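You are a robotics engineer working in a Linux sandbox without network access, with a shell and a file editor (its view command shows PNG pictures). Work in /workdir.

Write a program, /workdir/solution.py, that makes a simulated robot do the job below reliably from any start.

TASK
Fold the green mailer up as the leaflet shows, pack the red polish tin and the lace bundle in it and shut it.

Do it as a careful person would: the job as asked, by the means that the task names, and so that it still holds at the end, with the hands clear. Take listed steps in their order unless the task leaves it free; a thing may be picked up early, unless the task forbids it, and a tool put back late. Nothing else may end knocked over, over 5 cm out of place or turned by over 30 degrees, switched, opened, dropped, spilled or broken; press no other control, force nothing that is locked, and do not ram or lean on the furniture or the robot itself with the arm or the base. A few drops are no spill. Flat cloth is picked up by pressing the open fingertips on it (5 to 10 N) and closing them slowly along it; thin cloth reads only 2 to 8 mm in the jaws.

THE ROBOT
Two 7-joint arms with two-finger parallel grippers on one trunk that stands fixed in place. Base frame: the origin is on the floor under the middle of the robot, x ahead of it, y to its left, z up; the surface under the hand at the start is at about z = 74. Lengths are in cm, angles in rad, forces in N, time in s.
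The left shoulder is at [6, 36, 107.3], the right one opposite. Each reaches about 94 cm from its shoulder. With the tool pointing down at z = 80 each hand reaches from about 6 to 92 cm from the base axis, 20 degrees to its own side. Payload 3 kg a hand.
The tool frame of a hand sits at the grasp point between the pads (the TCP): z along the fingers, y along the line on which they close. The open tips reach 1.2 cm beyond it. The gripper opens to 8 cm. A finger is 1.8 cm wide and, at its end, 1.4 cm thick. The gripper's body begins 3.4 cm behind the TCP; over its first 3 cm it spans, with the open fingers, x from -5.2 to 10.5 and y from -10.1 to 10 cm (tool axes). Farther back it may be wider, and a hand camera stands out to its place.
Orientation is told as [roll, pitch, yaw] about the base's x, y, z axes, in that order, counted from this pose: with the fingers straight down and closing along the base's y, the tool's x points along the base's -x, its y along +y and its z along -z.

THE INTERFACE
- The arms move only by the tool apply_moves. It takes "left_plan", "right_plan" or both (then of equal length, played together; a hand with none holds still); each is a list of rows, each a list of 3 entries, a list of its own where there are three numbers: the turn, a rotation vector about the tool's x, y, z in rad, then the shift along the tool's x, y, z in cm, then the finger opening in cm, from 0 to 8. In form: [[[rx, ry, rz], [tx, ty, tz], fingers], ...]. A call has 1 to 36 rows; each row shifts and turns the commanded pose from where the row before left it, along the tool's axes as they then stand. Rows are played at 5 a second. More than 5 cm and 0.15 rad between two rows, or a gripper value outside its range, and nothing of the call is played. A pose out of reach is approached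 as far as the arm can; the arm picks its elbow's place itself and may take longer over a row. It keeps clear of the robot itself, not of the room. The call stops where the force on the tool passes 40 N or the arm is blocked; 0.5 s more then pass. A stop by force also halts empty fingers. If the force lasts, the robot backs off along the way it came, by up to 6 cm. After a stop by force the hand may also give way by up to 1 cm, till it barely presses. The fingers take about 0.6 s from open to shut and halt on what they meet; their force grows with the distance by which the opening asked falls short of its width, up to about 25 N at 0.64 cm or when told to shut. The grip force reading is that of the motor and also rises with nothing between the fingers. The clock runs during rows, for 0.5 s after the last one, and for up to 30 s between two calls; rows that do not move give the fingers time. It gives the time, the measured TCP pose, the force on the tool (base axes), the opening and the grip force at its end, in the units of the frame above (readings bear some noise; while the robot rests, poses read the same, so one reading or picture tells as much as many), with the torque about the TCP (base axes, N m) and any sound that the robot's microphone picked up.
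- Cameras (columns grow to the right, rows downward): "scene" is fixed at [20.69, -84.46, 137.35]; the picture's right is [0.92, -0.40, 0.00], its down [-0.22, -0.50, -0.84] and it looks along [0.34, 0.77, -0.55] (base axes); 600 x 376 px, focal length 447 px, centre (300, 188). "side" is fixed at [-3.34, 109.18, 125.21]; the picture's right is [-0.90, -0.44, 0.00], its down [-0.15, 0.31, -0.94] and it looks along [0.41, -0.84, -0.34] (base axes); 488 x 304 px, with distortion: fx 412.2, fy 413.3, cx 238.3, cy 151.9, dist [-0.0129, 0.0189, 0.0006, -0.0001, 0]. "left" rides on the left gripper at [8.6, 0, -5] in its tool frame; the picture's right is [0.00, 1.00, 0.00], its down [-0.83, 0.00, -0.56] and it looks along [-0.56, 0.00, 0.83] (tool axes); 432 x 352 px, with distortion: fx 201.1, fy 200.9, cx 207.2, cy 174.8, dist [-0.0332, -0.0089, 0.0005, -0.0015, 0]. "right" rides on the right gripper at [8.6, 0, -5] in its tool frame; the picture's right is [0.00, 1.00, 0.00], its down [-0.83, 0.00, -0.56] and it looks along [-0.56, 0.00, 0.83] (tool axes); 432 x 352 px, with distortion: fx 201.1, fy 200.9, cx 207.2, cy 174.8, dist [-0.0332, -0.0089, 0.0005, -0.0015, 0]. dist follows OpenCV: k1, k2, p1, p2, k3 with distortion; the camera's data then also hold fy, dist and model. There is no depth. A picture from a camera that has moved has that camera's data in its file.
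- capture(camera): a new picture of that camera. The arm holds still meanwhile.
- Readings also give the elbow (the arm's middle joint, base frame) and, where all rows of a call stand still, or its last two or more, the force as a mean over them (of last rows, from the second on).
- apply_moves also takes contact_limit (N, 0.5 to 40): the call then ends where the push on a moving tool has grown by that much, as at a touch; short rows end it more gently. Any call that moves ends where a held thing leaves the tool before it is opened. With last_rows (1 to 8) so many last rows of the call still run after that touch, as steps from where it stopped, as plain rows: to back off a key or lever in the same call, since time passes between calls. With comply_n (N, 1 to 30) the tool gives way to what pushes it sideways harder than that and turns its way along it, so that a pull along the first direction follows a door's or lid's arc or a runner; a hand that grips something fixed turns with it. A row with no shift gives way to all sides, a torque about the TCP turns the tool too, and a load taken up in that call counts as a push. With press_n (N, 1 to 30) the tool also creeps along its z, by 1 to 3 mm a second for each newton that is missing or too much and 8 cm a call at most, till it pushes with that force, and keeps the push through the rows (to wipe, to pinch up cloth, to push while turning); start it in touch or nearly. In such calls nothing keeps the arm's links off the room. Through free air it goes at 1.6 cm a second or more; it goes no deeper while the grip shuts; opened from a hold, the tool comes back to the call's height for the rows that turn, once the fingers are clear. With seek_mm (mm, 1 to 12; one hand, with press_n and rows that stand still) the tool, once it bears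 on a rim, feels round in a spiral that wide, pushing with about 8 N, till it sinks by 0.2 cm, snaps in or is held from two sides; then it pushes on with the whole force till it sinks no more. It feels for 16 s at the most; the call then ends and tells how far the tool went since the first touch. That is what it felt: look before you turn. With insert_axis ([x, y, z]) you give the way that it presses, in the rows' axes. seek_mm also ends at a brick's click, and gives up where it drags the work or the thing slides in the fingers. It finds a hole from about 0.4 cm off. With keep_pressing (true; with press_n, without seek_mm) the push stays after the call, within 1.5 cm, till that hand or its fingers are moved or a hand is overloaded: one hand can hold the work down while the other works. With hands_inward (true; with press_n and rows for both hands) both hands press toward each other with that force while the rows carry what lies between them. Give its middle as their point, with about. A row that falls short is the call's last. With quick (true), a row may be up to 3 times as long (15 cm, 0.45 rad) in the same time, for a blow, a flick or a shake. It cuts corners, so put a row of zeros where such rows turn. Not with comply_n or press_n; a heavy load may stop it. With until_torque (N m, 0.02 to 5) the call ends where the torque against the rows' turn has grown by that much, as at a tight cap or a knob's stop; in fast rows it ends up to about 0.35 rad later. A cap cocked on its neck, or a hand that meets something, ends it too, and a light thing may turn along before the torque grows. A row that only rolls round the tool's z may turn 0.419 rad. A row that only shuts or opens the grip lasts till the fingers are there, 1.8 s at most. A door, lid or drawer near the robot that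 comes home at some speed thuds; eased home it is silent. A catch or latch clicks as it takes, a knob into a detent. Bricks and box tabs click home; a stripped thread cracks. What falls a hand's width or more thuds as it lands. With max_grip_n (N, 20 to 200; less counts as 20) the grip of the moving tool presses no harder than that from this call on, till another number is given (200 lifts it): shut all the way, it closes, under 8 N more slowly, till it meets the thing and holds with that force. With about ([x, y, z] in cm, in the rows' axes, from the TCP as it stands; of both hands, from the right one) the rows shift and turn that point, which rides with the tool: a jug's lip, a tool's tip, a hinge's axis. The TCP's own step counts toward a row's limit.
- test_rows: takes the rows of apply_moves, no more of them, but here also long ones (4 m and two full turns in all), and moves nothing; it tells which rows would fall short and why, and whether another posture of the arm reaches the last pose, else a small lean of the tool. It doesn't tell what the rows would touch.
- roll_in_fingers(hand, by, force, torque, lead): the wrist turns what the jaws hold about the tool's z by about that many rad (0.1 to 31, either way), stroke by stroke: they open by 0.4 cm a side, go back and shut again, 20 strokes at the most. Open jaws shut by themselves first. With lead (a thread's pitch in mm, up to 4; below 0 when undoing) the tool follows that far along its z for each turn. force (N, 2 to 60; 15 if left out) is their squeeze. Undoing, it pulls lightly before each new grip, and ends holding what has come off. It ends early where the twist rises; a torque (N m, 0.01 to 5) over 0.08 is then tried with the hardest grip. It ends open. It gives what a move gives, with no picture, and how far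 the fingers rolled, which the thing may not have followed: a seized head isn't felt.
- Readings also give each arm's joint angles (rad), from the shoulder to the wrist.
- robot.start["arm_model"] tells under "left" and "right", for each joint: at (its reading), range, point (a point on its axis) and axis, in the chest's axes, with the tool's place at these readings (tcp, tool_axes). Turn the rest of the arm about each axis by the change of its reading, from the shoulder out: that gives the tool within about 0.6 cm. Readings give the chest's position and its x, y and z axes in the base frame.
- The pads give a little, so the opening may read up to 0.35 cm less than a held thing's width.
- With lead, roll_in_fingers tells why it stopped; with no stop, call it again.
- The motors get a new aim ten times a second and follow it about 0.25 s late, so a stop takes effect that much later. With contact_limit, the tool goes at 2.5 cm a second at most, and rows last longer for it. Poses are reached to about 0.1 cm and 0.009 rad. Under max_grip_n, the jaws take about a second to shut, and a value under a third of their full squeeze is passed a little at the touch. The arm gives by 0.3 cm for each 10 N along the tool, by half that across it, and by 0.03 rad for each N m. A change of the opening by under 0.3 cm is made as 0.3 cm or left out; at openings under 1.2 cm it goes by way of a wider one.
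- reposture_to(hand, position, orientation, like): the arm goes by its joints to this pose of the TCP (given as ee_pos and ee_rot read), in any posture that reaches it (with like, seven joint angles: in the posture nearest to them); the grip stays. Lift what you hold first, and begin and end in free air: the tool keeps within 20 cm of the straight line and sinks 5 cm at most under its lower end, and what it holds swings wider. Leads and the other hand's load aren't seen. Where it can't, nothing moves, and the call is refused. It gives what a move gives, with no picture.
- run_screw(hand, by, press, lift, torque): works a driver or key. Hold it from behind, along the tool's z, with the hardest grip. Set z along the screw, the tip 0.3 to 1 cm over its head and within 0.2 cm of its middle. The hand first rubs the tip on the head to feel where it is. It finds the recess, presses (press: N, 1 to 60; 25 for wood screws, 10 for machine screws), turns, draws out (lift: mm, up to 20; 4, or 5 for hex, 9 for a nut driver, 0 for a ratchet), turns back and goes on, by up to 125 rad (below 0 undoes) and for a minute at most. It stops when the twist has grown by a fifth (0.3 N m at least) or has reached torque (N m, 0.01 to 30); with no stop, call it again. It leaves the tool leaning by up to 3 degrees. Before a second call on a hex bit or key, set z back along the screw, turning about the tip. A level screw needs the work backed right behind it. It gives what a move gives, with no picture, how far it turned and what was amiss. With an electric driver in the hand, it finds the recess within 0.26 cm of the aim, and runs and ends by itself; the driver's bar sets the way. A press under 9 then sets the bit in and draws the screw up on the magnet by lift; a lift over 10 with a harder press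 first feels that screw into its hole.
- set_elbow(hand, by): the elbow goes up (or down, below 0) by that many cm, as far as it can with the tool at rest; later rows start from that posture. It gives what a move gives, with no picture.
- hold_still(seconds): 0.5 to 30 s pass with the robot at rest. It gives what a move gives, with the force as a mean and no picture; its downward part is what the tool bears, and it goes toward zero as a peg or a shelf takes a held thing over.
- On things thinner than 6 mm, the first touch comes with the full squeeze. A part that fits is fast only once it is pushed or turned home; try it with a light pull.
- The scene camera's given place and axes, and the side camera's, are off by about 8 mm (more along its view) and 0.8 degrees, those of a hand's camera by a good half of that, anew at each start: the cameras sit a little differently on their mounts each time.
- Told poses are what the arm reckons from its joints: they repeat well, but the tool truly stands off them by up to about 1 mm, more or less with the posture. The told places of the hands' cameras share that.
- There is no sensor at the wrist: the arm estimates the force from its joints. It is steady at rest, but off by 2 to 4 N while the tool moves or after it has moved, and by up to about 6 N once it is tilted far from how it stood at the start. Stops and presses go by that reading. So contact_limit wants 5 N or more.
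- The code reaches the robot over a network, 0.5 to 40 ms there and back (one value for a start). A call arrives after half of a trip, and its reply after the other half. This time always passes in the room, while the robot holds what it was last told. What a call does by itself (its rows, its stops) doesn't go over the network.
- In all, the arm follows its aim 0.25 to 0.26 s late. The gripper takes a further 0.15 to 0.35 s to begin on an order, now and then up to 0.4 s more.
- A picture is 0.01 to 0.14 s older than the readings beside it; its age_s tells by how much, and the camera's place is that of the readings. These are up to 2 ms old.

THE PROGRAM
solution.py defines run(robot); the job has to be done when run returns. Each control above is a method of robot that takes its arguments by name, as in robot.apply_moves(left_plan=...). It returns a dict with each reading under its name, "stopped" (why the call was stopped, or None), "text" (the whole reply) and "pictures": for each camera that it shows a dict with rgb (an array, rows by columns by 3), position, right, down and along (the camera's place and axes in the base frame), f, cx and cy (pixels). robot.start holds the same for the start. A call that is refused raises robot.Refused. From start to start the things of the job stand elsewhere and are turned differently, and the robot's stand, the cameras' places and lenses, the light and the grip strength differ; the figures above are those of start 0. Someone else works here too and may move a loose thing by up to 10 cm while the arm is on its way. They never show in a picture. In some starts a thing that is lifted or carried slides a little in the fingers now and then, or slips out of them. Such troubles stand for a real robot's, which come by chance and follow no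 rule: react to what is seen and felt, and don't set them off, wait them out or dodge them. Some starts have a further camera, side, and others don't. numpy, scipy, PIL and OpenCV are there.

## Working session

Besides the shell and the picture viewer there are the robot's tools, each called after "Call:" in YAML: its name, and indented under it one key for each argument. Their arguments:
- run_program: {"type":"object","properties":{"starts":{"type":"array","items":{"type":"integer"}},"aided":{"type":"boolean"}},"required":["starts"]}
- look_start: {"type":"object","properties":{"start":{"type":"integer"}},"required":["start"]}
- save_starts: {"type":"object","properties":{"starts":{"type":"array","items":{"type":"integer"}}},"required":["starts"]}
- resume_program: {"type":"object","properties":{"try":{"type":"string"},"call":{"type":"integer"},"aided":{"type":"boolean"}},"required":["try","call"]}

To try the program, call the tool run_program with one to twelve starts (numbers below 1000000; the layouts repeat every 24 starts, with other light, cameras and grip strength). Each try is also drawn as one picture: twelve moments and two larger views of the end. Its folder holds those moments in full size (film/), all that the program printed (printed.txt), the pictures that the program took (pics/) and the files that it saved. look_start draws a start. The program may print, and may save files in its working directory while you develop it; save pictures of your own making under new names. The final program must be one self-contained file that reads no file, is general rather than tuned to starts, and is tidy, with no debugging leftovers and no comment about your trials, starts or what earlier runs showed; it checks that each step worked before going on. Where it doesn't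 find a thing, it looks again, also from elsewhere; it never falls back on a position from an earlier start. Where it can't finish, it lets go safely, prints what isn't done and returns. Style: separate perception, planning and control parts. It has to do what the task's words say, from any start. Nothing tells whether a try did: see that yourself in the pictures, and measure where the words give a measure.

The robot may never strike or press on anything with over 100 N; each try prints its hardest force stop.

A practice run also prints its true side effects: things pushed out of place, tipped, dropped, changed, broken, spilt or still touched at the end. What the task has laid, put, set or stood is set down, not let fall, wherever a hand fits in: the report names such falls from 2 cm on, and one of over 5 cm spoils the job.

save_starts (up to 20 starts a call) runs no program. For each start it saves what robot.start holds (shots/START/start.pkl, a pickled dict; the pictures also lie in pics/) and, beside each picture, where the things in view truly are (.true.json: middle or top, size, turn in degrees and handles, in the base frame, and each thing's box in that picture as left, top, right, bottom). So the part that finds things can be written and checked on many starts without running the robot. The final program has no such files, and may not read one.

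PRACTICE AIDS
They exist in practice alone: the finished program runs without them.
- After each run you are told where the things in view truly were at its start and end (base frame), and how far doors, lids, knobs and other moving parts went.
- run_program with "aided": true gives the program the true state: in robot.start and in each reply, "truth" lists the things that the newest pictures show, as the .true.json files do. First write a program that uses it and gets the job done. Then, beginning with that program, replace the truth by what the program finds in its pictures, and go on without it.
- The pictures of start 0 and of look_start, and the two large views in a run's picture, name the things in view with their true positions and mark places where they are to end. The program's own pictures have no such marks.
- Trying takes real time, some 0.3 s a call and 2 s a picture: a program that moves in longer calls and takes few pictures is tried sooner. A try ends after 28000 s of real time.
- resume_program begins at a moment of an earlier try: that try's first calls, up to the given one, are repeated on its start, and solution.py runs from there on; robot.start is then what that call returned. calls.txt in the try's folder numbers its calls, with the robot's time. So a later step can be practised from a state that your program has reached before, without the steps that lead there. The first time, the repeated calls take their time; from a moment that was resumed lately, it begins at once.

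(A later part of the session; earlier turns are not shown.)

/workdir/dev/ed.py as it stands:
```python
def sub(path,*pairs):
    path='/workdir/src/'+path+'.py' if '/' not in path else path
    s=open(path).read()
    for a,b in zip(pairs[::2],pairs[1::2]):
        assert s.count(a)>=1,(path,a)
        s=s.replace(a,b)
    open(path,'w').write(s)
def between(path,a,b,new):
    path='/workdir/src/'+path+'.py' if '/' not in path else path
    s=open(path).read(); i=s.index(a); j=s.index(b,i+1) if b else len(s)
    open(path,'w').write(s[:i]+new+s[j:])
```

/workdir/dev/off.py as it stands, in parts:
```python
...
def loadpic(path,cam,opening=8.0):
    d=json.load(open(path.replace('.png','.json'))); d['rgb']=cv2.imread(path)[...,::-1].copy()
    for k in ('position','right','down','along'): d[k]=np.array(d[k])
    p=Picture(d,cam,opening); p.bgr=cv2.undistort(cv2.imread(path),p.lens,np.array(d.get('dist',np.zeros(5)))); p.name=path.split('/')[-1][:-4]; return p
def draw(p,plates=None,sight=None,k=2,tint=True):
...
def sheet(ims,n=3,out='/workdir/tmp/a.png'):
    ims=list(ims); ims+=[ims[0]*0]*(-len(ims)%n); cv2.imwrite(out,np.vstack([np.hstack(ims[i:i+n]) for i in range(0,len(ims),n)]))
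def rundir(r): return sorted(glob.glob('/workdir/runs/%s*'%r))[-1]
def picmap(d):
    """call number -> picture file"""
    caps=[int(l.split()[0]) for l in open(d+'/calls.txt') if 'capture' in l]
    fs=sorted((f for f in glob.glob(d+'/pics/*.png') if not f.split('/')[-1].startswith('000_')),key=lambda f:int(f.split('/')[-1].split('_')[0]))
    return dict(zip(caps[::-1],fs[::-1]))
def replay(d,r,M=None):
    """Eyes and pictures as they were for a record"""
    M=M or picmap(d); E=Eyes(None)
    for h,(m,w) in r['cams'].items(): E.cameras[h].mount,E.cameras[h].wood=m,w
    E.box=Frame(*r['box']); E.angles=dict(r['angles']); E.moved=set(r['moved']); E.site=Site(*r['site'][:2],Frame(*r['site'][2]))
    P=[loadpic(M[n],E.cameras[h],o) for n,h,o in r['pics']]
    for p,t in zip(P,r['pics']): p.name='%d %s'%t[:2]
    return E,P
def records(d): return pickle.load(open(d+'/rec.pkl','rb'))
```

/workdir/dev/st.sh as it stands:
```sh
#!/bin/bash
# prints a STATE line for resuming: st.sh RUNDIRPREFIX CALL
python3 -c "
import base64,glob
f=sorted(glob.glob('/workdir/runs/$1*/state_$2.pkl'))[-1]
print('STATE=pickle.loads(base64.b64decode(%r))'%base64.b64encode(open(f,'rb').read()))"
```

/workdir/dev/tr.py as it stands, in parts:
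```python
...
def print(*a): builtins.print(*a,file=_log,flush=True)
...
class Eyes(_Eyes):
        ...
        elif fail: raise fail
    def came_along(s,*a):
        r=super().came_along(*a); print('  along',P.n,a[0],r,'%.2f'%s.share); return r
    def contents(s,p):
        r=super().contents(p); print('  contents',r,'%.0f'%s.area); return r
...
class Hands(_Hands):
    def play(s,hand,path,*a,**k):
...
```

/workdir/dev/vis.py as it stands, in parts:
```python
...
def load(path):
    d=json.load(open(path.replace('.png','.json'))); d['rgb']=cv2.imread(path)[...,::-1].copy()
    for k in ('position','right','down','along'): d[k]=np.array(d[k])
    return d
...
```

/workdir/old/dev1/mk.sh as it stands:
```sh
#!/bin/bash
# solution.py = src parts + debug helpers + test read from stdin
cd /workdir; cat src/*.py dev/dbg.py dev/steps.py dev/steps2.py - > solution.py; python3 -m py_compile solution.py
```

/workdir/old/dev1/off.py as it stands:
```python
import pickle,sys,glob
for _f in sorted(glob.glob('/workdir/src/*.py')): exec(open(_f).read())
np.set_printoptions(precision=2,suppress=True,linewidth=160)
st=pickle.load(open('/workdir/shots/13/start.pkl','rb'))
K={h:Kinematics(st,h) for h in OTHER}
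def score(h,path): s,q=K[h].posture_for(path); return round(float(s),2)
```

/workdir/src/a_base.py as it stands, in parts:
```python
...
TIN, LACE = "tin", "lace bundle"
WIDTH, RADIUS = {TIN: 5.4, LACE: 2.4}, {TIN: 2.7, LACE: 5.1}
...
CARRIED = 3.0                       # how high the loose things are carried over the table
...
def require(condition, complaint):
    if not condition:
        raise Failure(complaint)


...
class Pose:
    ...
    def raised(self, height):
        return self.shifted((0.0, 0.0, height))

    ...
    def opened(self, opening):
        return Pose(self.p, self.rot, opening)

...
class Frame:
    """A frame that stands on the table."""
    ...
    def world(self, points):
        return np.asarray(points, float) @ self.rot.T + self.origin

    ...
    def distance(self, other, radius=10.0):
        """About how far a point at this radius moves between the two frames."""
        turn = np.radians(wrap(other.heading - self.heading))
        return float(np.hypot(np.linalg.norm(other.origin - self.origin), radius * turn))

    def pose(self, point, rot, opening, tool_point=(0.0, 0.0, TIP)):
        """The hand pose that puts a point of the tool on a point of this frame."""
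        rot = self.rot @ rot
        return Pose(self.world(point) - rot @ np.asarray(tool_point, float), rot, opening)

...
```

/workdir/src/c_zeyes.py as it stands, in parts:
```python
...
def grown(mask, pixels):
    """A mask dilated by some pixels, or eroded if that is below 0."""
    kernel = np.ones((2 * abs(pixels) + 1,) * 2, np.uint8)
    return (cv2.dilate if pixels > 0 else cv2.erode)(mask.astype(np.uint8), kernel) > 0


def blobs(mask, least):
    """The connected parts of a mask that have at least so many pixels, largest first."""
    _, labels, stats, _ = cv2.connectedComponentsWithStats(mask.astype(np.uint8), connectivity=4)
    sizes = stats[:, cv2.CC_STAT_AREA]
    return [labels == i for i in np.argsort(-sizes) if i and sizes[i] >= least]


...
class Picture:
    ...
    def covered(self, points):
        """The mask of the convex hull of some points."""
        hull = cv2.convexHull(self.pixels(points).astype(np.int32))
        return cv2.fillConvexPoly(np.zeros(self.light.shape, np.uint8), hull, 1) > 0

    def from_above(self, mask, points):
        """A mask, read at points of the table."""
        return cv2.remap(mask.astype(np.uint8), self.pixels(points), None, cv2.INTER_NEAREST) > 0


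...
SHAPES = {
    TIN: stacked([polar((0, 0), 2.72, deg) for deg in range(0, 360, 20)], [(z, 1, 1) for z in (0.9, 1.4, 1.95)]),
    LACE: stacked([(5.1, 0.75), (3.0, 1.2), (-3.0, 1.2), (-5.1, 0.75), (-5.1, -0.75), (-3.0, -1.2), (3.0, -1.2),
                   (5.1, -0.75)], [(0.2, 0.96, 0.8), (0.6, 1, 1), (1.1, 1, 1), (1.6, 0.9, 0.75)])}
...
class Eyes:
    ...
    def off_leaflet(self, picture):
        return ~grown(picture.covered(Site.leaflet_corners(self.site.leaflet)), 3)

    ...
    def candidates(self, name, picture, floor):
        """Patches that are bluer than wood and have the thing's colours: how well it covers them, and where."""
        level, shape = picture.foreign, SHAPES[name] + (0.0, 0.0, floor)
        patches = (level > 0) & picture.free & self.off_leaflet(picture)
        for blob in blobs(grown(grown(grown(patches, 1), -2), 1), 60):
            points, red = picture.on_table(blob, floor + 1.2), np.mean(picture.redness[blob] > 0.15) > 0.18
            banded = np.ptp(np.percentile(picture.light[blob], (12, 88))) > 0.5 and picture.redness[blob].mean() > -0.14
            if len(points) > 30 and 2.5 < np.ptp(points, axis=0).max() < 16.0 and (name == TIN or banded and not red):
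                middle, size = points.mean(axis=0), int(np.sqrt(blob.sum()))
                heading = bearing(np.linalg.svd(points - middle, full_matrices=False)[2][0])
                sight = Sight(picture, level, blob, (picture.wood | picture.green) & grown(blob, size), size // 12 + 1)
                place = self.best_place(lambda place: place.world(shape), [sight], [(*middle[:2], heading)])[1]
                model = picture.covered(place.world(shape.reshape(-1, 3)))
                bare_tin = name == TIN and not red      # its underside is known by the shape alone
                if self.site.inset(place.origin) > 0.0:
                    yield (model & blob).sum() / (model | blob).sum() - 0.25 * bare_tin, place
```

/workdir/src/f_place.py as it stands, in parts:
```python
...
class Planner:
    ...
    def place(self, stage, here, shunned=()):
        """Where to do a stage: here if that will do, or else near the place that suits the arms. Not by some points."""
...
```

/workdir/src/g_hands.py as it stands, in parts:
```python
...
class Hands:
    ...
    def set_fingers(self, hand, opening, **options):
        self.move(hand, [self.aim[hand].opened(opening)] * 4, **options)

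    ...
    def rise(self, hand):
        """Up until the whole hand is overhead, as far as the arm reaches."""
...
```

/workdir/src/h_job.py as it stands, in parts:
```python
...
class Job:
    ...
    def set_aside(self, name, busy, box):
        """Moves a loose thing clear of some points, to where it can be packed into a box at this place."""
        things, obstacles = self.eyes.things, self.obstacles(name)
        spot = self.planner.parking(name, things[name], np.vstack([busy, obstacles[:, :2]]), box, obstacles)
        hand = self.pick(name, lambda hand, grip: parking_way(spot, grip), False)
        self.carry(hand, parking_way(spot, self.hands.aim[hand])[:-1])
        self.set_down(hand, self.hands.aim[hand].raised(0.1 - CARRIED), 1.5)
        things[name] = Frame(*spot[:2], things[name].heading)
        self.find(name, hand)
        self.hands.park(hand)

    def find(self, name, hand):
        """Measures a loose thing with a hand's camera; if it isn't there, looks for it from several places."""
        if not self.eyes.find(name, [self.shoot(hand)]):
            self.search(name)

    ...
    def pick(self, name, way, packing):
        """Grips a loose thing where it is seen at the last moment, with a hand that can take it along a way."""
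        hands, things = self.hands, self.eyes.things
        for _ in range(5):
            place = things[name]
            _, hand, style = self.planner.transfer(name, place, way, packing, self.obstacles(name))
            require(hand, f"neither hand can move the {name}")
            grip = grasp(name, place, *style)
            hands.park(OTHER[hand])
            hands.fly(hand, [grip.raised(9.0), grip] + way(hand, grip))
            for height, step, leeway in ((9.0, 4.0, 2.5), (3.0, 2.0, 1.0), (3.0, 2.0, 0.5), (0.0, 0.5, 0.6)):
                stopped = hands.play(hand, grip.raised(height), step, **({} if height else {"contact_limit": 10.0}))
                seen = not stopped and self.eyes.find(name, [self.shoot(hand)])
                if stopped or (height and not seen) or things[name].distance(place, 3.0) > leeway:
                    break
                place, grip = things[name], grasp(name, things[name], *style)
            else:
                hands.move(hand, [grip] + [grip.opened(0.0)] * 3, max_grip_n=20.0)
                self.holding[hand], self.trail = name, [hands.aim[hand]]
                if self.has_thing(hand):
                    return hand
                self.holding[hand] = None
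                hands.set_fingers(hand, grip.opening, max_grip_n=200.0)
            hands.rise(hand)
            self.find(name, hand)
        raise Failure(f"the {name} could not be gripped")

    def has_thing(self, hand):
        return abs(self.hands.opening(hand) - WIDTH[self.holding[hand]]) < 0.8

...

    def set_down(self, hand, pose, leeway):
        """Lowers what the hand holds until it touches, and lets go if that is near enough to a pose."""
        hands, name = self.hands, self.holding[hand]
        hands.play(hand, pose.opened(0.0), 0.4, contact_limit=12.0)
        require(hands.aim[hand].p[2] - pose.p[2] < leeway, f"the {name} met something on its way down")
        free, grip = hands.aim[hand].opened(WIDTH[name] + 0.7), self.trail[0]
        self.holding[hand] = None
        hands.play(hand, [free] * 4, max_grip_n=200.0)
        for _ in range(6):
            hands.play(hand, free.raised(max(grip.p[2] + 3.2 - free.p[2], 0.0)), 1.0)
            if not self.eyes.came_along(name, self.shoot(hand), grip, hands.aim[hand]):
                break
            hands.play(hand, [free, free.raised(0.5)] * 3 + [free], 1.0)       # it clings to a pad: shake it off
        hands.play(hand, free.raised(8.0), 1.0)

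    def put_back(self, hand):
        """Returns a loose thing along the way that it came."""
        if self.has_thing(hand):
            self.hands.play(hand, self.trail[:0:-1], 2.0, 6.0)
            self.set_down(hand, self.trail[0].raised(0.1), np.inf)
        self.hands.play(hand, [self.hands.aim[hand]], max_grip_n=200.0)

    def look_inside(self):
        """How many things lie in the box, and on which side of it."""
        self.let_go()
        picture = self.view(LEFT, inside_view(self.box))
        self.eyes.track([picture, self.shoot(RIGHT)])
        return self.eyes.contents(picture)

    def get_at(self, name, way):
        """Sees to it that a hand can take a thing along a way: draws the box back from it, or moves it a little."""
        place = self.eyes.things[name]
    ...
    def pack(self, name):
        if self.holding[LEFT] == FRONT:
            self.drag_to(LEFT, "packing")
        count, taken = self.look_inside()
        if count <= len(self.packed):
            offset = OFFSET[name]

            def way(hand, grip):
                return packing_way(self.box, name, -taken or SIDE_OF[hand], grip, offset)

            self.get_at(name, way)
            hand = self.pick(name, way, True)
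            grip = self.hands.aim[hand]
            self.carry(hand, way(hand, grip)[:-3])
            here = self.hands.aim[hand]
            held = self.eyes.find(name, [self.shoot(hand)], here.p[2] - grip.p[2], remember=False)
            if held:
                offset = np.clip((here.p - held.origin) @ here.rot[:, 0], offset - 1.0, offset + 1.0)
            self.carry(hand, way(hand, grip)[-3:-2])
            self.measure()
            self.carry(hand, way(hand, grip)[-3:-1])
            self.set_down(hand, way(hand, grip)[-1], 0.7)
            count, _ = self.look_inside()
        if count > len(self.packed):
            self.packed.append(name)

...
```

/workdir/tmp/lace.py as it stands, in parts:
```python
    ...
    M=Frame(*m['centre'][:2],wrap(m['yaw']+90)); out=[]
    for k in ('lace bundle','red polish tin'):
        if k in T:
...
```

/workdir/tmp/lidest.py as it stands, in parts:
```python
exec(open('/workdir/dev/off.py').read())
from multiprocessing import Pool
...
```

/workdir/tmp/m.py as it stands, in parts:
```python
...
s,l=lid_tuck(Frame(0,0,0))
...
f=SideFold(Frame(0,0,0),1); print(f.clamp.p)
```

View /workdir/tmp/a.png

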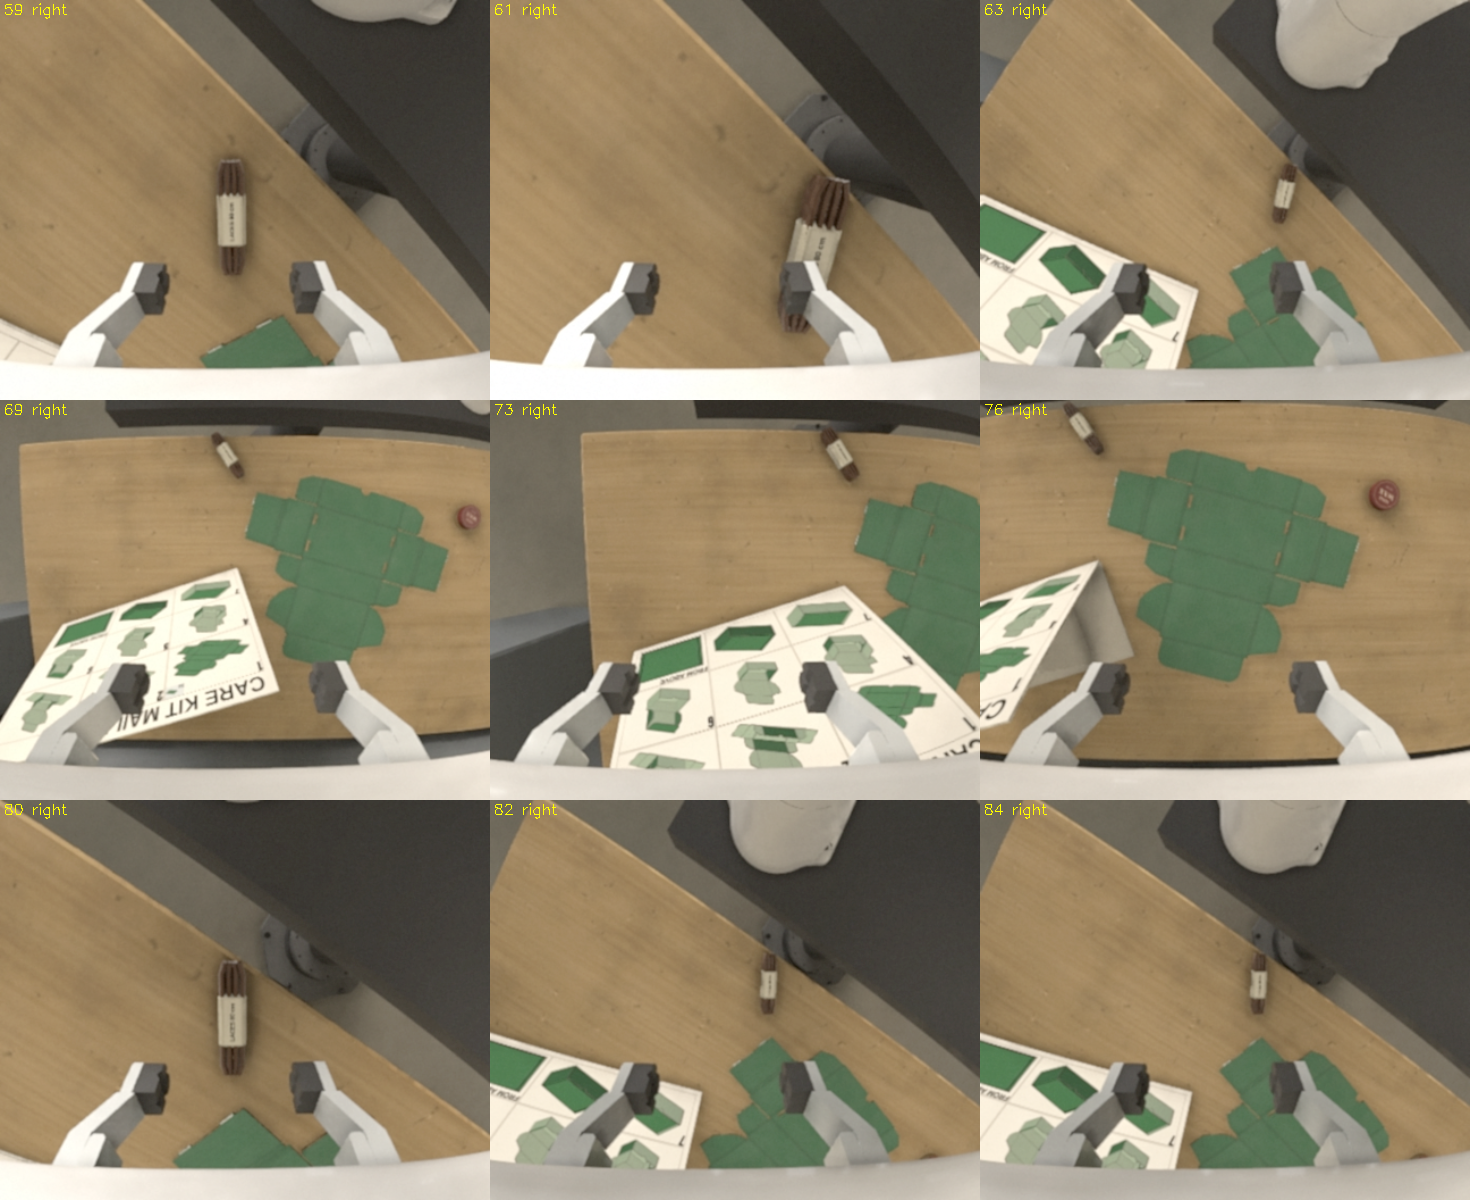

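```bash
cd /workdir && cat dev/off.py; cat dev/ed.py; cat src/c_site.py; ls runs/103_start1000/pics | sed -n 14,30p; grep -n "RIM" src/b_model.py
```

```text
import pickle,sys,glob,time,json
for _f in sorted(glob.glob('/workdir/src/*.py')): exec(open(_f).read())
np.set_printoptions(precision=2,suppress=True,linewidth=160)
st=pickle.load(open('/workdir/shots/13/start.pkl','rb'))
K={h:Kinematics(st,h) for h in OTHER}
def score(h,path): s,q=K[h].posture_for(path); return round(float(s),2)
def truth(s):
    T={}
    for f in glob.glob(f'/workdir/shots/{s}/pics/*.true.json'):
        for t in json.load(open(f))['things']: T[t['name']]=t
    return T
def loadpic(path,cam,opening=8.0):
    d=json.load(open(path.replace('.png','.json'))); d['rgb']=cv2.imread(path)[...,::-1].copy()
    for k in ('position','right','down','along'): d[k]=np.array(d[k])
    p=Picture(d,cam,opening); p.bgr=cv2.undistort(cv2.imread(path),p.lens,np.array(d.get('dist',np.zeros(5)))); p.name=path.split('/')[-1][:-4]; return p
def draw(p,plates=None,sight=None,k=2,tint=True):
    im=(255*(p.bgr/255.)**.7).astype(np.uint8)
    if tint: im[~p.free]=im[~p.free]//2+(60,0,0)
    im=cv2.resize(im,None,fx=k,fy=k,interpolation=cv2.INTER_CUBIC)
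    if plates is not None:
        ax,pos=p.place()
        for pl in plates:
            f=pl[0] if (pl[0,0]-pl[1,0])@(pl[0,0]-pos)<0 else pl[1]
            if ((f-pos)@ax)[:,2].min()>.5: cv2.polylines(im,[np.round(((p.pixels(f)+.5)*k-.5)*8).astype(np.int32)],True,(0,255,255),1,cv2.LINE_AA,3)
    if sight is not None:
        px=sight.rays@p.lens.T; px=px[:,:2]/px[:,2:]; m=sight.misfit(plates)
        for i,(q,e) in enumerate(zip(px,m)):
            if abs(e)>.3 or i<sight.counts[0]: cv2.circle(im,tuple(np.round((q+.5)*k-.5).astype(int).tolist()),1,(0,0,255) if abs(e)>.3 else (255,255,255),-1)
    cv2.putText(im,p.name,(3,14),0,.5,(0,255,255)); return im
def sheet(ims,n=3,out='/workdir/tmp/a.png'):
    ims=list(ims); ims+=[ims[0]*0]*(-len(ims)%n); cv2.imwrite(out,np.vstack([np.hstack(ims[i:i+n]) for i in range(0,len(ims),n)]))
def rundir(r): return sorted(glob.glob('/workdir/runs/%s*'%r))[-1]
def picmap(d):
    """call number -> picture file"""
    caps=[int(l.split()[0]) for l in open(d+'/calls.txt') if 'capture' in l]
    fs=sorted((f for f in glob.glob(d+'/pics/*.png') if not f.split('/')[-1].startswith('000_')),key=lambda f:int(f.split('/')[-1].split('_')[0]))
    return dict(zip(caps[::-1],fs[::-1]))
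def replay(d,r,M=None):
    """Eyes and pictures as they were for a record"""
    M=M or picmap(d); E=Eyes(None)
    for h,(m,w) in r['cams'].items(): E.cameras[h].mount,E.cameras[h].wood=m,w
    E.box=Frame(*r['box']); E.angles=dict(r['angles']); E.moved=set(r['moved']); E.site=Site(*r['site'][:2],Frame(*r['site'][2]))
    P=[loadpic(M[n],E.cameras[h],o) for n,h,o in r['pics']]
    for p,t in zip(P,r['pics']): p.name='%d %s'%t[:2]
    return E,P
def records(d): return pickle.load(open(d+'/rec.pkl','rb'))
def sub(path,*pairs):
    path='/workdir/src/'+path+'.py' if '/' not in path else path
    s=open(path).read()
    for a,b in zip(pairs[::2],pairs[1::2]):
        assert s.count(a)>=1,(path,a)
        s=s.replace(a,b)
    open(path,'w').write(s)
def between(path,a,b,new):
    path='/workdir/src/'+path+'.py' if '/' not in path else path
    s=open(path).read(); i=s.index(a); j=s.index(b,i+1) if b else len(s)
    open(path,'w').write(s[:i]+new+s[j:])
class Site:
    """The table's top (least and greatest x and y) and the frame at the foot of the leaflet's face."""

    LEAFLET_HALF, LEAFLET_DEPTH, LEAFLET_HEIGHT, LEAFLET_LEAN = 21.0, 19.3, 26.5, 27.0

    def __init__(self, low, high, leaflet):
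        self.low, self.high, self.leaflet = np.array(low, float), np.array(high, float), leaflet

    @classmethod
    def leaflet_corners(cls, leaflet):
        """The corners of the leaflet's face, then those of its stand."""
        half, high = cls.LEAFLET_HALF, cls.LEAFLET_HEIGHT
        back = high * sin(cls.LEAFLET_LEAN) / cos(cls.LEAFLET_LEAN)
        return leaflet.world([(0, -half, 0), (0, half, 0), (back, half, high), (back, -half, high),
                              (cls.LEAFLET_DEPTH, -half, 0), (cls.LEAFLET_DEPTH, half, 0)])

    def inset(self, point):
        """How far a point lies inside the table's edges."""
        return float(min(*(point[:2] - self.low), *(self.high - point[:2])))

    def leaflet_gap(self, points):
        """How near the nearest of some points comes to the leaflet."""
        x, y, z = self.leaflet.local(points).T
        gaps = np.array([z * sin(self.LEAFLET_LEAN) - x * cos(self.LEAFLET_LEAN), x - self.LEAFLET_DEPTH,
                         np.abs(y) - self.LEAFLET_HALF, z - self.LEAFLET_HEIGHT])
        return float((np.linalg.norm(np.maximum(gaps, 0.0), axis=0) + np.minimum(gaps.max(axis=0), 0.0)).min())


016_left.png
020_left.json
020_left.png
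024_left.json
024_left.png
029_left.json
029_left.png
033_left.json
033_left.png
038_right.json
038_right.png
042_right.json
042_right.png
047_right.json
047_right.png
051_right.json
051_right.png
7:RIM = LID_X - BASE_X + AXIS                         # height of the lid's crease on the folded box
```

```bash
cd /workdir && cat > tmp/finds.py <<'EOF'
# replays all recorded find() calls of some runs and the 103/1000 pictures; prints changes against a saved baseline
exec(open('/workdir/dev/off.py').read())
import os
out={}
d=rundir('104_start1000'); r=[x for x in records(d) if x['kind']=='find'][-1]; E,_=replay(d,r); M=picmap(rundir('103_start1000'))
for n,o in ((59,6),(61,6),(63,6),(69,8),(73,8),(76,8),(80,6),(82,6),(84,6)):
    p=loadpic(M[n],E.cameras['right'],o); c=[(round(float(v),2),np.round(f.origin[:2],1).tolist(),round(f.heading)) for v,f in E.candidates(LACE,p,0.0)]
    print(n,c)
for d in sorted(sum((glob.glob('/workdir/runs/%s_*'%r) for r in sys.argv[2:]),[])):
    M=picmap(d)
    for r in records(d):
        if r['kind']!='find': continue
        E,P=replay(d,r,M); t=r['T'].get('red polish tin' if r['name']==TIN else r['name'])
        for p in P[:4]:
            c=sorted(E.candidates(r['name'],p,r['floor']),key=lambda c:-c[0])
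            out[d.split('/')[-1],p.name,r['name']]=[(round(float(v),2),t and round(float(np.linalg.norm(f.origin[:2]-t['centre'][:2])),2)) for v,f in c]
pickle.dump(out,open('/workdir/tmp/finds_%s.pkl'%sys.argv[1],'wb'))
EOF
time python3 tmp/finds.py old 102 099
```

```text
59 [(0.92, [30.1, -27.6], 44)]
61 []
63 [(0.13, [52.5, -25.4], -70)]
69 [(0.15, [52.5, -25.3], -70)]
73 [(0.27, [52.4, -25.2], -72)]
76 [(0.91, [26.6, -23.2], 34), (0.35, [52.6, -25.4], -73)]
80 []
82 []Traceback (most recent call last):
  File "/workdir/tmp/finds.py", line 7, in <module>
    p=loadpic(M[n],E.cameras['right'],o); c=[(round(float(v),2),np.round(f.origin[:2],1).tolist(),round(f.heading)) for v,f in E.candidates(LACE,p,0.0)]
              ~^^^
KeyError: 84

real	0m0.585s
user	0m0.860s
sys	0m0.028s
```

```bash
cd /workdir && sed -i 's/,(84,6))/)/' tmp/finds.py && time python3 tmp/finds.py old 102 099 >/dev/null && python3 - <<'EOF'
exec(open('dev/ed.py').read())
sub('c_zeyes','''    def from_above(self, mask, points):''','''    def table_top(self):
        """The mask of the table with all that lies on it, without the floor beyond its edges."""
        top = np.zeros(self.light.shape, np.uint8)
        parts = blobs(grown(self.wood | self.green, -2), 1500)
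        if parts:
            cv2.fillConvexPoly(top, cv2.convexHull(cv2.findNonZero(np.any(parts, axis=0).astype(np.uint8))), 1)
        return top > 0

    def from_above(self, mask, points):''',
'patches = (level > 0) & picture.free & self.off_leaflet(picture)','patches = (level > 0) & picture.free & picture.table_top() & self.off_leaflet(picture)')
EOF
time python3 tmp/finds.py new 102 099; python3 - <<'EOF'
import pickle
a,b=(pickle.load(open('/workdir/tmp/finds_%s.pkl'%k,'rb')) for k in('old','new'))
print(len(a))
best=lambda c:c[0] if c and c[0][0]>=.6 else None
for k in a:
    x,y=best(a[k]),best(b[k])
    if (x is None)!=(y is None) or (x and (abs(x[0]-y[0])>.04 or abs((x[1] or 0)-(y[1] or 0))>.08)): print(k,a[k][:2],b[k][:2])
print('worst false', sorted((c[0],k) for k in b for c in b[k] if c[1] and c[1]>3)[-4:])
EOF
```

```text
59 [(0.92, [30.1, -27.6], 44)]
61 []
63 [(0.13, [52.5, -25.4], -70)]
69 [(0.15, [52.5, -25.3], -70)]
73 [(0.27, [52.4, -25.2], -72)]
76 [(0.91, [26.6, -23.2], 34), (0.35, [52.6, -25.4], -73)]
80 []
82 []Traceback (most recent call last):
  File "/workdir/tmp/finds.py", line 13, in <module>
    E,P=replay(d,r,M); t=r['T'].get('red polish tin' if r['name']==TIN else r['name'])
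        ~~~~~~^^^^^^^
  File "<string>", line 43, in replay
KeyError: 438

real	0m11.319s
user	0m11.130s
sys	0m0.932s
Traceback (most recent call last):
  File "/workdir/tmp/finds.py", line 13, in <module>
    E,P=replay(d,r,M); t=r['T'].get('red polish tin' if r['name']==TIN else r['name'])
        ~~~~~~^^^^^^^
  File "<string>", line 43, in replay
KeyError: 438

real	0m10.977s
user	0m11.517s
sys	0m0.942s
Traceback (most recent call last):
  File "<stdin>", line 2, in <module>
  File "<stdin>", line 2, in <genexpr>
FileNotFoundError: [Errno 2] No such file or directory: '/workdir/tmp/finds_old.pkl'
```

```bash
cd /workdir && grep -c table_top src/c_zeyes.py; sed -i "s/        if r\['kind'\]!='find': continue/        if r['kind']!='find' or any(t[0] not in M for t in r['pics']): continue/" tmp/finds.py && python3 tmp/finds.py old 102 099 >/dev/null; python3 - <<'EOF'
exec(open('dev/ed.py').read())
sub('c_zeyes','''    def from_above(self, mask, points):''','''    def table_top(self):
        """The mask of the table with all that lies on it, without the floor beyond its edges."""
        top = np.zeros(self.light.shape, np.uint8)
        parts = blobs(grown(self.wood | self.green, -2), 1500)
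        if parts:
            cv2.fillConvexPoly(top, cv2.convexHull(cv2.findNonZero(np.any(parts, axis=0).astype(np.uint8))), 1)
        return top > 0

    def from_above(self, mask, points):''',
'patches = (level > 0) & picture.free & self.off_leaflet(picture)','patches = (level > 0) & picture.free & picture.table_top() & self.off_leaflet(picture)')
EOF
time python3 tmp/finds.py new 102 099; cat > tmp/findcmp.py <<'EOF'
import pickle
a,b=(pickle.load(open('/workdir/tmp/finds_%s.pkl'%k,'rb')) for k in('old','new'))
print(len(a))
best=lambda c:c[0] if c and c[0][0]>=.6 else None
for k in a:
    x,y=best(a[k]),best(b[k])
    if (x is None)!=(y is None) or (x and (abs(x[0]-y[0])>.04 or abs((x[1] or 0)-(y[1] or 0))>.08)): print(k,a[k][:2],b[k][:2])
print('worst false', sorted((c[0],k) for k in b for c in b[k] if c[1] and c[1]>3)[-4:])
EOF
python3 tmp/findcmp.py
```

```text
0
59 [(0.92, [30.1, -27.6], 44)]
61 [(0.48, [26.7, -22.9], 35)]
63 [(0.85, [26.7, -23.0], 34), (0.13, [52.5, -25.4], -70)]
69 [(0.8, [26.6, -23.2], 33), (0.15, [52.5, -25.3], -70)]
73 [(0.81, [26.5, -23.1], 34), (0.27, [52.4, -25.2], -72)]
76 [(0.91, [26.6, -23.2], 34), (0.35, [52.6, -25.4], -73)]
80 [(0.92, [26.8, -22.9], 34)]
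82 [(0.86, [26.7, -23.1], 35)]
643
('099_start110', '479 right', 'lace bundle') [(0.85, 0.33)] [(0.44, 0.44)]
('099_start111', '642 right', 'lace bundle') [(0.86, 0.67)] [(0.49, 0.67)]
('099_start111', '684 left', 'tin') [(0.83, 0.2), (0.29, 13.2)] [(0.71, 0.08)]
('099_start112', '542 right', 'lace bundle') [(0.73, 0.3)] [(0.38, 0.43)]
('099_start112', '581 left', 'tin') [(0.85, 0.18), (0.26, 9.24)] [(0.56, 0.18)]
('099_start113', '18 left', 'lace bundle') [(0.79, 0.24)] []
('099_start113', '574 right', 'lace bundle') [(0.83, 0.09)] [(0.35, 0.28)]
('099_start114', '429 right', 'lace bundle') [(0.85, 0.36)] [(0.52, 0.4)]
('099_start115', '487 right', 'lace bundle') [(0.81, 0.19)] [(0.46, 0.24)]
('099_start115', '531 left', 'tin') [(0.55, 0.97)] [(0.68, 0.83)]
('099_start116', '496 right', 'lace bundle') [(0.84, 0.21)] [(0.53, 0.29)]
('099_start117', '447 right', 'lace bundle') [] [(0.89, 0.24)]
('099_start117', '461 right', 'lace bundle') [(0.64, 0.04)] [(0.88, 0.14)]
('099_start117', '466 right', 'lace bundle') [(0.77, 0.2)] []
('099_start118', '429 right', 'lace bundle') [(0.85, 0.11)] [(0.38, 0.2)]
('099_start119', '458 right', 'lace bundle') [(0.81, 0.33)] [(0.39, 0.41)]
('099_start120', '462 right', 'lace bundle') [(0.79, 0.3)] [(0.43, 0.29)]
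('102_start122', '434 right', 'lace bundle') [(0.85, 0.32)] [(0.33, 0.46)]
('102_start123', '16 left', 'lace bundle') [(0.92, 0.21)] [(0.18, 0.66)]
('102_start123', '409 right', 'lace bundle') [(0.83, 0.18)] [(0.43, 0.27)]
('102_start124', '426 right', 'lace bundle') [(0.83, 0.28)] [(0.55, 0.36)]
('102_start125', '593 right', 'lace bundle') [(0.71, 0.24)] [(0.43, 0.24)]
('102_start126', '16 left', 'tin') [(0.78, 62.75)] [(0.34, 62.75)]
('102_start126', '471 right', 'lace bundle') [(0.82, 0.26)] [(0.43, 0.31)]
('102_start127', '445 right', 'lace bundle') [(0.83, 0.12)] [(0.62, 0.18)]
('102_start127', '486 left', 'tin') [(0.87, 0.06), (0.3, 13.14)] [(0.74, 0.06)]
('102_start128', '456 right', 'lace bundle') [(0.82, 0.18)] []
('102_start129', '455 right', 'lace bundle') [(0.85, 0.28)] [(0.43, 0.34)]
('102_start130', '470 right', 'lace bundle') [(0.77, 0.23)] [(0.33, 0.26)]
('102_start131', '481 right', 'lace bundle') [(0.85, 0.28)] [(0.43, 0.29)]
('102_start132', '479 right', 'lace bundle') [(0.83, 0.35)] [(0.42, 0.38)]
('102_start133', '432 right', 'lace bundle') [(0.83, 0.3)] [(0.39, 0.39)]
worst false [(0.47, ('099_start113', '604 left', 'tin')), (0.47, ('102_start132', '21 left', 'tin')), (0.72, ('102_start128', '7 left', 'tin')), (0.84, ('099_start111', '15 left', 'tin'))]
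real	0m26.544s
user	0m27.617s
sys	0m1.878s
```

```bash
cd /workdir && python3 - <<'EOF'
exec(open('dev/ed.py').read())
sub('c_zeyes','''        patches = (level > 0) & picture.free & picture.table_top() & self.off_leaflet(picture)
        for blob in blobs(grown(grown(grown(patches, 1), -2), 1), 60):
''','''        patches = grown(grown(grown((level > 0) & picture.free & self.off_leaflet(picture), 1), -2), 1)
        for blob in blobs(patches, 60) + blobs(patches & picture.table_top(), 60):      # a patch may run into the floor
''')
EOF
python3 tmp/finds.py new 102 099; python3 tmp/findcmp.py; cat > tmp/t.py <<'EOF'
exec(open('/workdir/dev/off.py').read())
ims=[]
for run,n in (('102_start128',7),('099_start111',15),('102_start126',16)):
    d=rundir(run); M=picmap(d)
    r=next(r for r in records(d) if r['kind']=='find' and r['name']==TIN); E,P=replay(d,r,M); p=next(p for p in P if p.name.startswith('%d '%n))
    c=max(E.candidates(TIN,p,0.0),key=lambda c:c[0]); print(run,c[0],c[1].origin,r['T']['red polish tin']['centre'],E.site.low,E.site.high, r['T']['lace bundle']['centre'])
    ims.append(draw(p,c[1].world(SHAPES[TIN]),k=1))
sheet(ims)
EOF
python3 tmp/t.py
```

```text
59 [(0.92, [30.1, -27.6], 44), (0.92, [30.1, -27.6], 44)]
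61 [(0.48, [26.7, -22.9], 35)]
63 [(0.13, [52.5, -25.4], -70), (0.85, [26.7, -23.0], 34), (0.13, [52.5, -25.4], -70)]
69 [(0.15, [52.5, -25.3], -70), (0.79, [26.6, -23.2], 33), (0.15, [52.5, -25.3], -70)]
73 [(0.27, [52.4, -25.2], -72), (0.8, [26.5, -23.1], 34), (0.27, [52.4, -25.2], -72)]
76 [(0.91, [26.6, -23.2], 34), (0.35, [52.6, -25.4], -73), (0.91, [26.6, -23.2], 34), (0.35, [52.6, -25.4], -73)]
80 [(0.92, [26.7, -22.9], 34)]
82 [(0.85, [26.7, -23.1], 35)]
643
('099_start115', '531 left', 'tin') [(0.55, 0.97)] [(0.67, 0.89), (0.55, 0.97)]
('099_start117', '447 right', 'lace bundle') [] [(0.89, 0.24)]
('099_start117', '461 right', 'lace bundle') [(0.64, 0.04)] [(0.88, 0.14), (0.64, 0.04)]
worst false [(0.72, ('102_start128', '7 left', 'tin')), (0.78, ('102_start126', '16 left', 'tin')), (0.84, ('099_start111', '15 left', 'tin')), (0.84, ('099_start111', '15 left', 'tin'))]
102_start128 0.9202453987730062 [54.81 33.87 74.  ] [54.9, 34.0, 75.0] [ 22.5 -59.5] [91.5 76.5] [46.4, -27.3, 74.8]
099_start111 0.8436482084690554 [ 58.03 -27.67  74.  ] [54.9, 27.0, 75.0] [ 37. -73.] [97.  64.5] [55.6, -26.7, 74.8]
102_start126 0.776536312849162 [ 65.65 -25.1   74.  ] [39.2, 31.8, 75.0] [ 32.  -69.5] [101.5  69.5] [63.4, -25.1, 74.8]
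```

View /workdir/tmp/a.png

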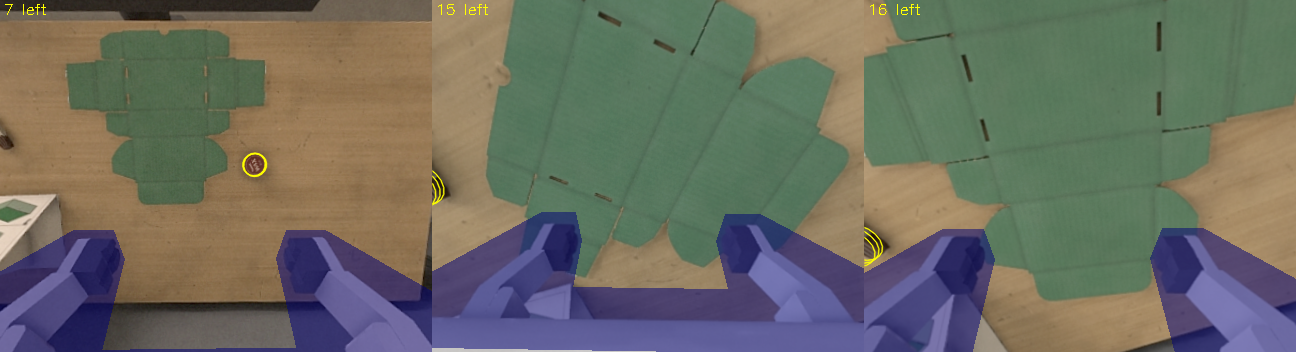

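```bash
cd /workdir && python3 - <<'EOF'
exec(open('dev/ed.py').read())
sub('c_zeyes','''                model = picture.covered(place.world(shape.reshape(-1, 3)))
''','''                corners = place.world(shape.reshape(-1, 3))
                model, pixels = picture.covered(corners), picture.pixels(corners)
                shown = np.mean(np.all((pixels > 0) & (pixels < blob.shape[::-1]), axis=1))
''','yield (model & blob).sum() / (model | blob).sum() - 0.25 * bare_tin, place','yield shown * (model & blob).sum() / (model | blob).sum() - 0.25 * bare_tin, place')
between('c_zeyes','    def came_along','    def contents','')
between('h_job','    def set_down','    def look_inside','''    def set_down(self, hand, pose, leeway):
        """Lowers what the hand holds until it touches, and lets go if that is near enough to a pose.

        The fingers then shut just over it to feel whether it clings to a pad; if so, it is wiped off on what it
        lies on. Tells whether they are free.
        """
        hands, name = self.hands, self.holding[hand]
        for wipe in (0.0, 0.5, 0.6):
            hands.play(hand, pose.opened(0.0), 0.4, contact_limit=12.0)
            require(hands.aim[hand].p[2] - pose.p[2] < leeway, f"the {name} met something on its way down")
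            free = hands.aim[hand].opened(WIDTH[name] + 0.7)
            hands.play(hand, [free] * 4, max_grip_n=200.0)
            if wipe:
                hands.play(hand, free.raised(-wipe), 0.2, contact_limit=12.0)
            clear = free.raised(max(self.trail[0].p[2] + 2.6 - free.p[2], 0.0))
            hands.play(hand, [clear] * 2, 1.0)
            hands.play(hand, [clear.opened(0.0)] * 3, max_grip_n=20.0)
            if not self.has_thing(hand):
                self.holding[hand] = None
                hands.play(hand, free.opened(0.0).raised(8.0), 1.0, max_grip_n=200.0)
                return True
        return False

    def put_back(self, hand):
        """Returns a loose thing along the way that it came."""
        if self.has_thing(hand):
            self.hands.play(hand, self.trail[:0:-1], 2.0, 6.0)
            self.set_down(hand, self.trail[0].raised(0.1), np.inf)
        self.hands.play(hand, [self.hands.aim[hand]], max_grip_n=200.0)

''')
sub('h_job','''        self.set_down(hand, self.hands.aim[hand].raised(0.1 - CARRIED), 1.5)
        things[name] = Frame(*spot[:2], things[name].heading)
        self.find(name, hand)
''','''        require(self.set_down(hand, self.hands.aim[hand].raised(0.1 - CARRIED), 1.5), f"the {name} clings to a finger")
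        self.hands.set_fingers(hand, 8.0)
        self.find(name, hand)
''','''            self.set_down(hand, way(hand, grip)[-1], 0.7)
''','''            require(self.set_down(hand, way(hand, grip)[-1], 0.7), f"the {name} clings to a finger")
''')
between('/workdir/dev/tr.py','    def came_along','    def contents','')
EOF
sed -i 's/; s\/^        return np.sum(picture.foreign.*\/'"'"' solution/'"'"' solution/' dev/mk.sh; cat dev/mk.sh; python3 tmp/finds.py new 102 099 | tail -3; python3 tmp/findcmp.py; sed -n '/def packing_way/,/^class/p' src/f_place.py | head -5; grep -n "^RIM\|^LID_X\|^BASE_X\|^AXIS\|BASE_X, " src/b_model.py
```

```text
#!/bin/bash
# solution.py = src parts + dev files named as args + test read from stdin
cd /workdir; F=""; for f in "$@"; do F="$F dev/$f.py"; done; cat src/*.py $F - > solution.py
if [ -n "$F" ]; then sed -i 's/^        require(wrong < 0.3/        self.wrong = wrong; require(wrong < 0.3/; s/^        area = 10.0/        self.area = area = 10.0/' solution.py; fi
python3 -m py_compile solution.py
76 [(0.63, [26.6, -23.2], 34), (0.35, [52.6, -25.4], -73), (0.63, [26.6, -23.2], 34), (0.35, [52.6, -25.4], -73)]
80 [(0.92, [26.7, -22.9], 34)]
82 [(0.85, [26.7, -23.1], 35)]
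643
('099_start110', '8 left', 'lace bundle') [(0.84, 0.34)] [(0.5, 0.34), (0.5, 0.34)]
('099_start110', '16 left', 'lace bundle') [(0.88, 0.22)] [(0.58, 0.22), (0.58, 0.22)]
('099_start111', '15 left', 'tin') [(0.84, 54.76), (-0.01, 78.63)] [(0.22, 54.76), (0.22, 54.76)]
('099_start112', '11 right', 'tin') [(0.78, 0.3), (0.17, 59.74)] [(0.23, 0.3), (0.23, 0.3)]
('099_start112', '15 left', 'lace bundle') [(0.84, 0.14)] [(0.42, 0.14), (0.42, 0.14)]
('099_start113', '15 left', 'tin') [(0.94, 0.1), (0.19, 49.94)] [(0.66, 0.1), (0.66, 0.1)]
('099_start113', '18 left', 'lace bundle') [(0.79, 0.24)] [(0.59, 0.24)]
('099_start114', '20 left', 'tin') [(0.95, 0.16)] [(0.58, 0.16), (0.58, 0.16)]
('099_start115', '519 left', 'tin') [(0.89, 0.23)] [(0.59, 0.23), (0.59, 0.23)]
('099_start115', '531 left', 'tin') [(0.55, 0.97)] [(0.67, 0.89), (0.55, 0.97)]
('099_start116', '64 right', 'lace bundle') [(0.96, 0.55)] [(0.69, 0.55), (0.69, 0.55)]
('099_start116', '66 right', 'lace bundle') [(0.94, 0.08)] [(0.7, 0.08), (0.7, 0.08)]
('099_start117', '447 right', 'lace bundle') [] [(0.89, 0.24)]
('099_start117', '461 right', 'lace bundle') [(0.64, 0.04)] [(0.88, 0.14), (0.64, 0.04)]
('099_start118', '19 left', 'tin') [(0.91, 0.03)] [(0.2, 0.03), (0.2, 0.03)]
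('099_start118', '14 left', 'lace bundle') [(0.91, 0.06)] [(0.45, 0.06), (0.45, 0.06)]
('099_start119', '6 left', 'lace bundle') [(0.83, 0.67)] [(0.36, 0.67), (0.36, 0.67)]
('099_start119', '14 left', 'lace bundle') [(0.9, 0.09)] [(0.84, 0.09), (0.84, 0.09)]
('099_start121', '14 left', 'lace bundle') [(0.87, 0.11)] [(0.43, 0.11), (0.43, 0.11)]
('102_start123', '16 left', 'lace bundle') [(0.92, 0.21)] [(0.29, 0.21), (0.08, 0.3)]
('102_start124', '7 left', 'lace bundle') [(0.8, 0.16)] [(0.4, 0.16), (0.4, 0.16)]
('102_start124', '15 left', 'lace bundle') [(0.85, 0.15)] [(0.5, 0.15), (0.5, 0.15)]
('102_start125', '18 left', 'tin') [(0.95, 0.11), (0.5, 49.75)] [(0.58, 0.11), (0.58, 0.11)]
('102_start126', '12 right', 'tin') [(0.8, 0.44), (0.17, 61.66)] [(0.19, 0.44), (0.19, 0.44)]
('102_start126', '16 left', 'tin') [(0.78, 62.75)] [(0.29, 62.75), (0.13, 62.75)]
('102_start127', '11 right', 'tin') [(0.87, 0.29), (0.17, 54.5)] [(0.37, 0.29), (0.37, 0.29)]
('102_start127', '15 left', 'tin') [(0.85, 0.42)] [(0.22, 0.42), (0.22, 0.42)]
('102_start128', '18 left', 'tin') [(0.93, 0.05)] [(0.48, 0.05), (0.48, 0.05)]
('102_start128', '15 left', 'lace bundle') [(0.78, 0.47)] [(0.39, 0.47), (0.39, 0.47)]
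('102_start129', '10 right', 'tin') [(0.89, 0.36), (0.18, 64.14)] [(0.69, 0.36), (0.69, 0.36)]
('102_start129', '14 left', 'tin') [(0.91, 0.13), (0.2, 64.02)] [(0.83, 0.13), (0.83, 0.13)]
('102_start130', '10 right', 'tin') [(0.84, 0.14), (0.16, 64.51)] [(0.48, 0.14), (0.48, 0.14)]
('102_start130', '17 left', 'lace bundle') [(0.86, 0.28)] [(0.43, 0.28), (0.43, 0.28)]
('102_start131', '14 left', 'lace bundle') [(0.88, 0.17)] [(0.8, 0.17), (0.8, 0.17)]
('102_start131', '475 right', 'lace bundle') [(0.93, 0.45)] [(0.87, 0.45), (0.87, 0.45)]
('102_start131', '481 right', 'lace bundle') [(0.85, 0.28)] [(0.8, 0.28), (0.4, 0.29)]
('102_start132', '12 right', 'tin') [(0.92, 0.34), (0.15, 62.57)] [(0.83, 0.34), (0.83, 0.34)]
('102_start132', '21 left', 'lace bundle') [(0.87, 0.3)] [(0.27, 0.3), (0.27, 0.3)]
('102_start133', '6 left', 'lace bundle') [(0.87, 0.48)] [(0.49, 0.48), (0.49, 0.48)]
worst false [(0.32, ('099_start111', '11 right', 'tin')), (0.37, ('099_start113', '602 left', 'tin')), (0.44, ('099_start113', '606 left', 'tin')), (0.46, ('099_start113', '604 left', 'tin'))]
def packing_way(box, name, side, grip, offset):
    """Low round the lid's wing, over the rim from the front, and down into one half of the box.

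    The hand's body has to stay over the rim and off the lid; so the lace bundle goes in aslant, held near its end.
    It clears the rim even if its free end droops.
4:AXIS = CARD / 2.0
5:FRONT_EDGE, BASE_X, LID_X, FLAP_X, FLAP_EDGE = 11.9, 5.65, 11.95, 22.92, 28.5
7:RIM = LID_X - BASE_X + AXIS                         # height of the lid's crease on the folded box
26:        "base": (None, (0.0, 0.0), 0, rectangle(-BASE_X, BASE_X, -BASE_Y, BASE_Y)),
27:        FRONT: ("base", (-BASE_X, 0.0), 180, rectangle(-FRONT_EDGE, -BASE_X, -EAR_Y, EAR_Y)),
28:        BACK: ("base", (BASE_X, 0.0), 0, rectangle(BASE_X, LID_X, -EAR_Y, EAR_Y)),
```

```bash
cd /workdir && python3 - <<'EOF'
exec(open('dev/ed.py').read())
sub('c_zeyes','shown = np.mean(np.all((pixels > 0) & (pixels < blob.shape[::-1]), axis=1))','shown = np.sqrt(np.mean(np.all((pixels > 0) & (pixels < blob.shape[::-1]), axis=1)))')
sub('h_job','''        self.hands.set_fingers(hand, 8.0)
''','','hands.play(hand, free.opened(0.0).raised(8.0), 1.0, max_grip_n=200.0)','hands.play(hand, free.raised(8.0), 1.0, max_grip_n=200.0)',
'''        hands, things = self.hands, self.eyes.things
        for _ in range(5):''','''        hands, things, still = self.hands, self.eyes.things, False
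        for _ in range(5):''',
'if stopped or (height and not seen) or things[name].distance(place, 3.0) > leeway:','if stopped or (height and not seen and not still) or things[name].distance(place, 3.0) > leeway:',
'''            hands.rise(hand)
            self.find(name, hand)
''','''            hands.rise(hand)
            self.find(name, hand)
            still = things[name].distance(place, 3.0) < 1.0         # then it was there, but hidden from close by
''')
EOF
{ dev/st.sh 104_start1004 50; echo 'STOP="raise the front wall"'; } | dev/mk.sh tr; ls runs/093_start102/ | tr '\n' ' '; grep -n "==" runs/093_start102/log.txt; grep -n "set_down" runs/093_start102/detail.txt | head -20
```

```text
calls.txt detail.txt film film.png log.txt pics printed.txt rec.pkl solution.py state_0.pkl state_161.pkl state_184.pkl state_222.pkl state_264.pkl state_349.pkl state_393.pkl state_457.pkl state_496.pkl state_535.pkl state_568.pkl state_58.pkl state_581.pkl state_607.pkl 1:== 0 find the things t0 peak0
5:== 58 break the back crease t80 peak4
12:== 161 raise the front wall t250 peak22
15:== 184 raise the back wall t295 peak4
19:== 222 fold the left ears in t356 peak29
23:== 264 lock the left wall t441 peak6
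33:== 349 fold the right ears in t575 peak35
37:== 393 lock the right wall t662 peak4
43:== 457 pack the lace bundle t764 peak33
53:== 496 pack the tin t820 peak4
60:== 535 fold the tuck flap t871 peak4
64:== 568 fold the left wing t930 peak12
67:== 581 fold the right wing t960 peak10
71:== 607 shut the lid t1022 peak8
64:82 set_down:1944/set_aside R*(10.2,-41.3,1.8)F[-2 -1  1]/2.30  box0.1,-0.2,0  
65:83 set_down:1947/set_aside R*(10.2,-41.3,9.8)F[ 1  0 -1]/3.08  box0.1,-0.2,0  
80:103 set_down:1944/set_aside L*(-28.4,34.7,1.9)F[0 0 1]/5.23  box0.0,-0.2,-0  
81:104 set_down:1947/set_aside L*(-28.4,34.7,9.8)F[-1  1  0]/6.12  box0.0,-0.2,-0  
414:487 set_down:1944/pack R*(-2.4,-4.8,3.5)F[1 3 1]/2.30  box0.2,-0.1,-0  
415:488 set_down:1947/pack R*(-2.4,-4.8,11.5)F[0 2 1]/3.12  box0.2,-0.1,-0  
442:526 set_down:1944/pack L*(-1.2,3.3,3.4)F[1 1 3]/5.23  box0.1,-0.0,-1  
443:527 set_down:1947/pack L*(-1.2,3.4,11.5)F[ 1 -1  1]/6.12  box0.1,-0.0,-1  
```

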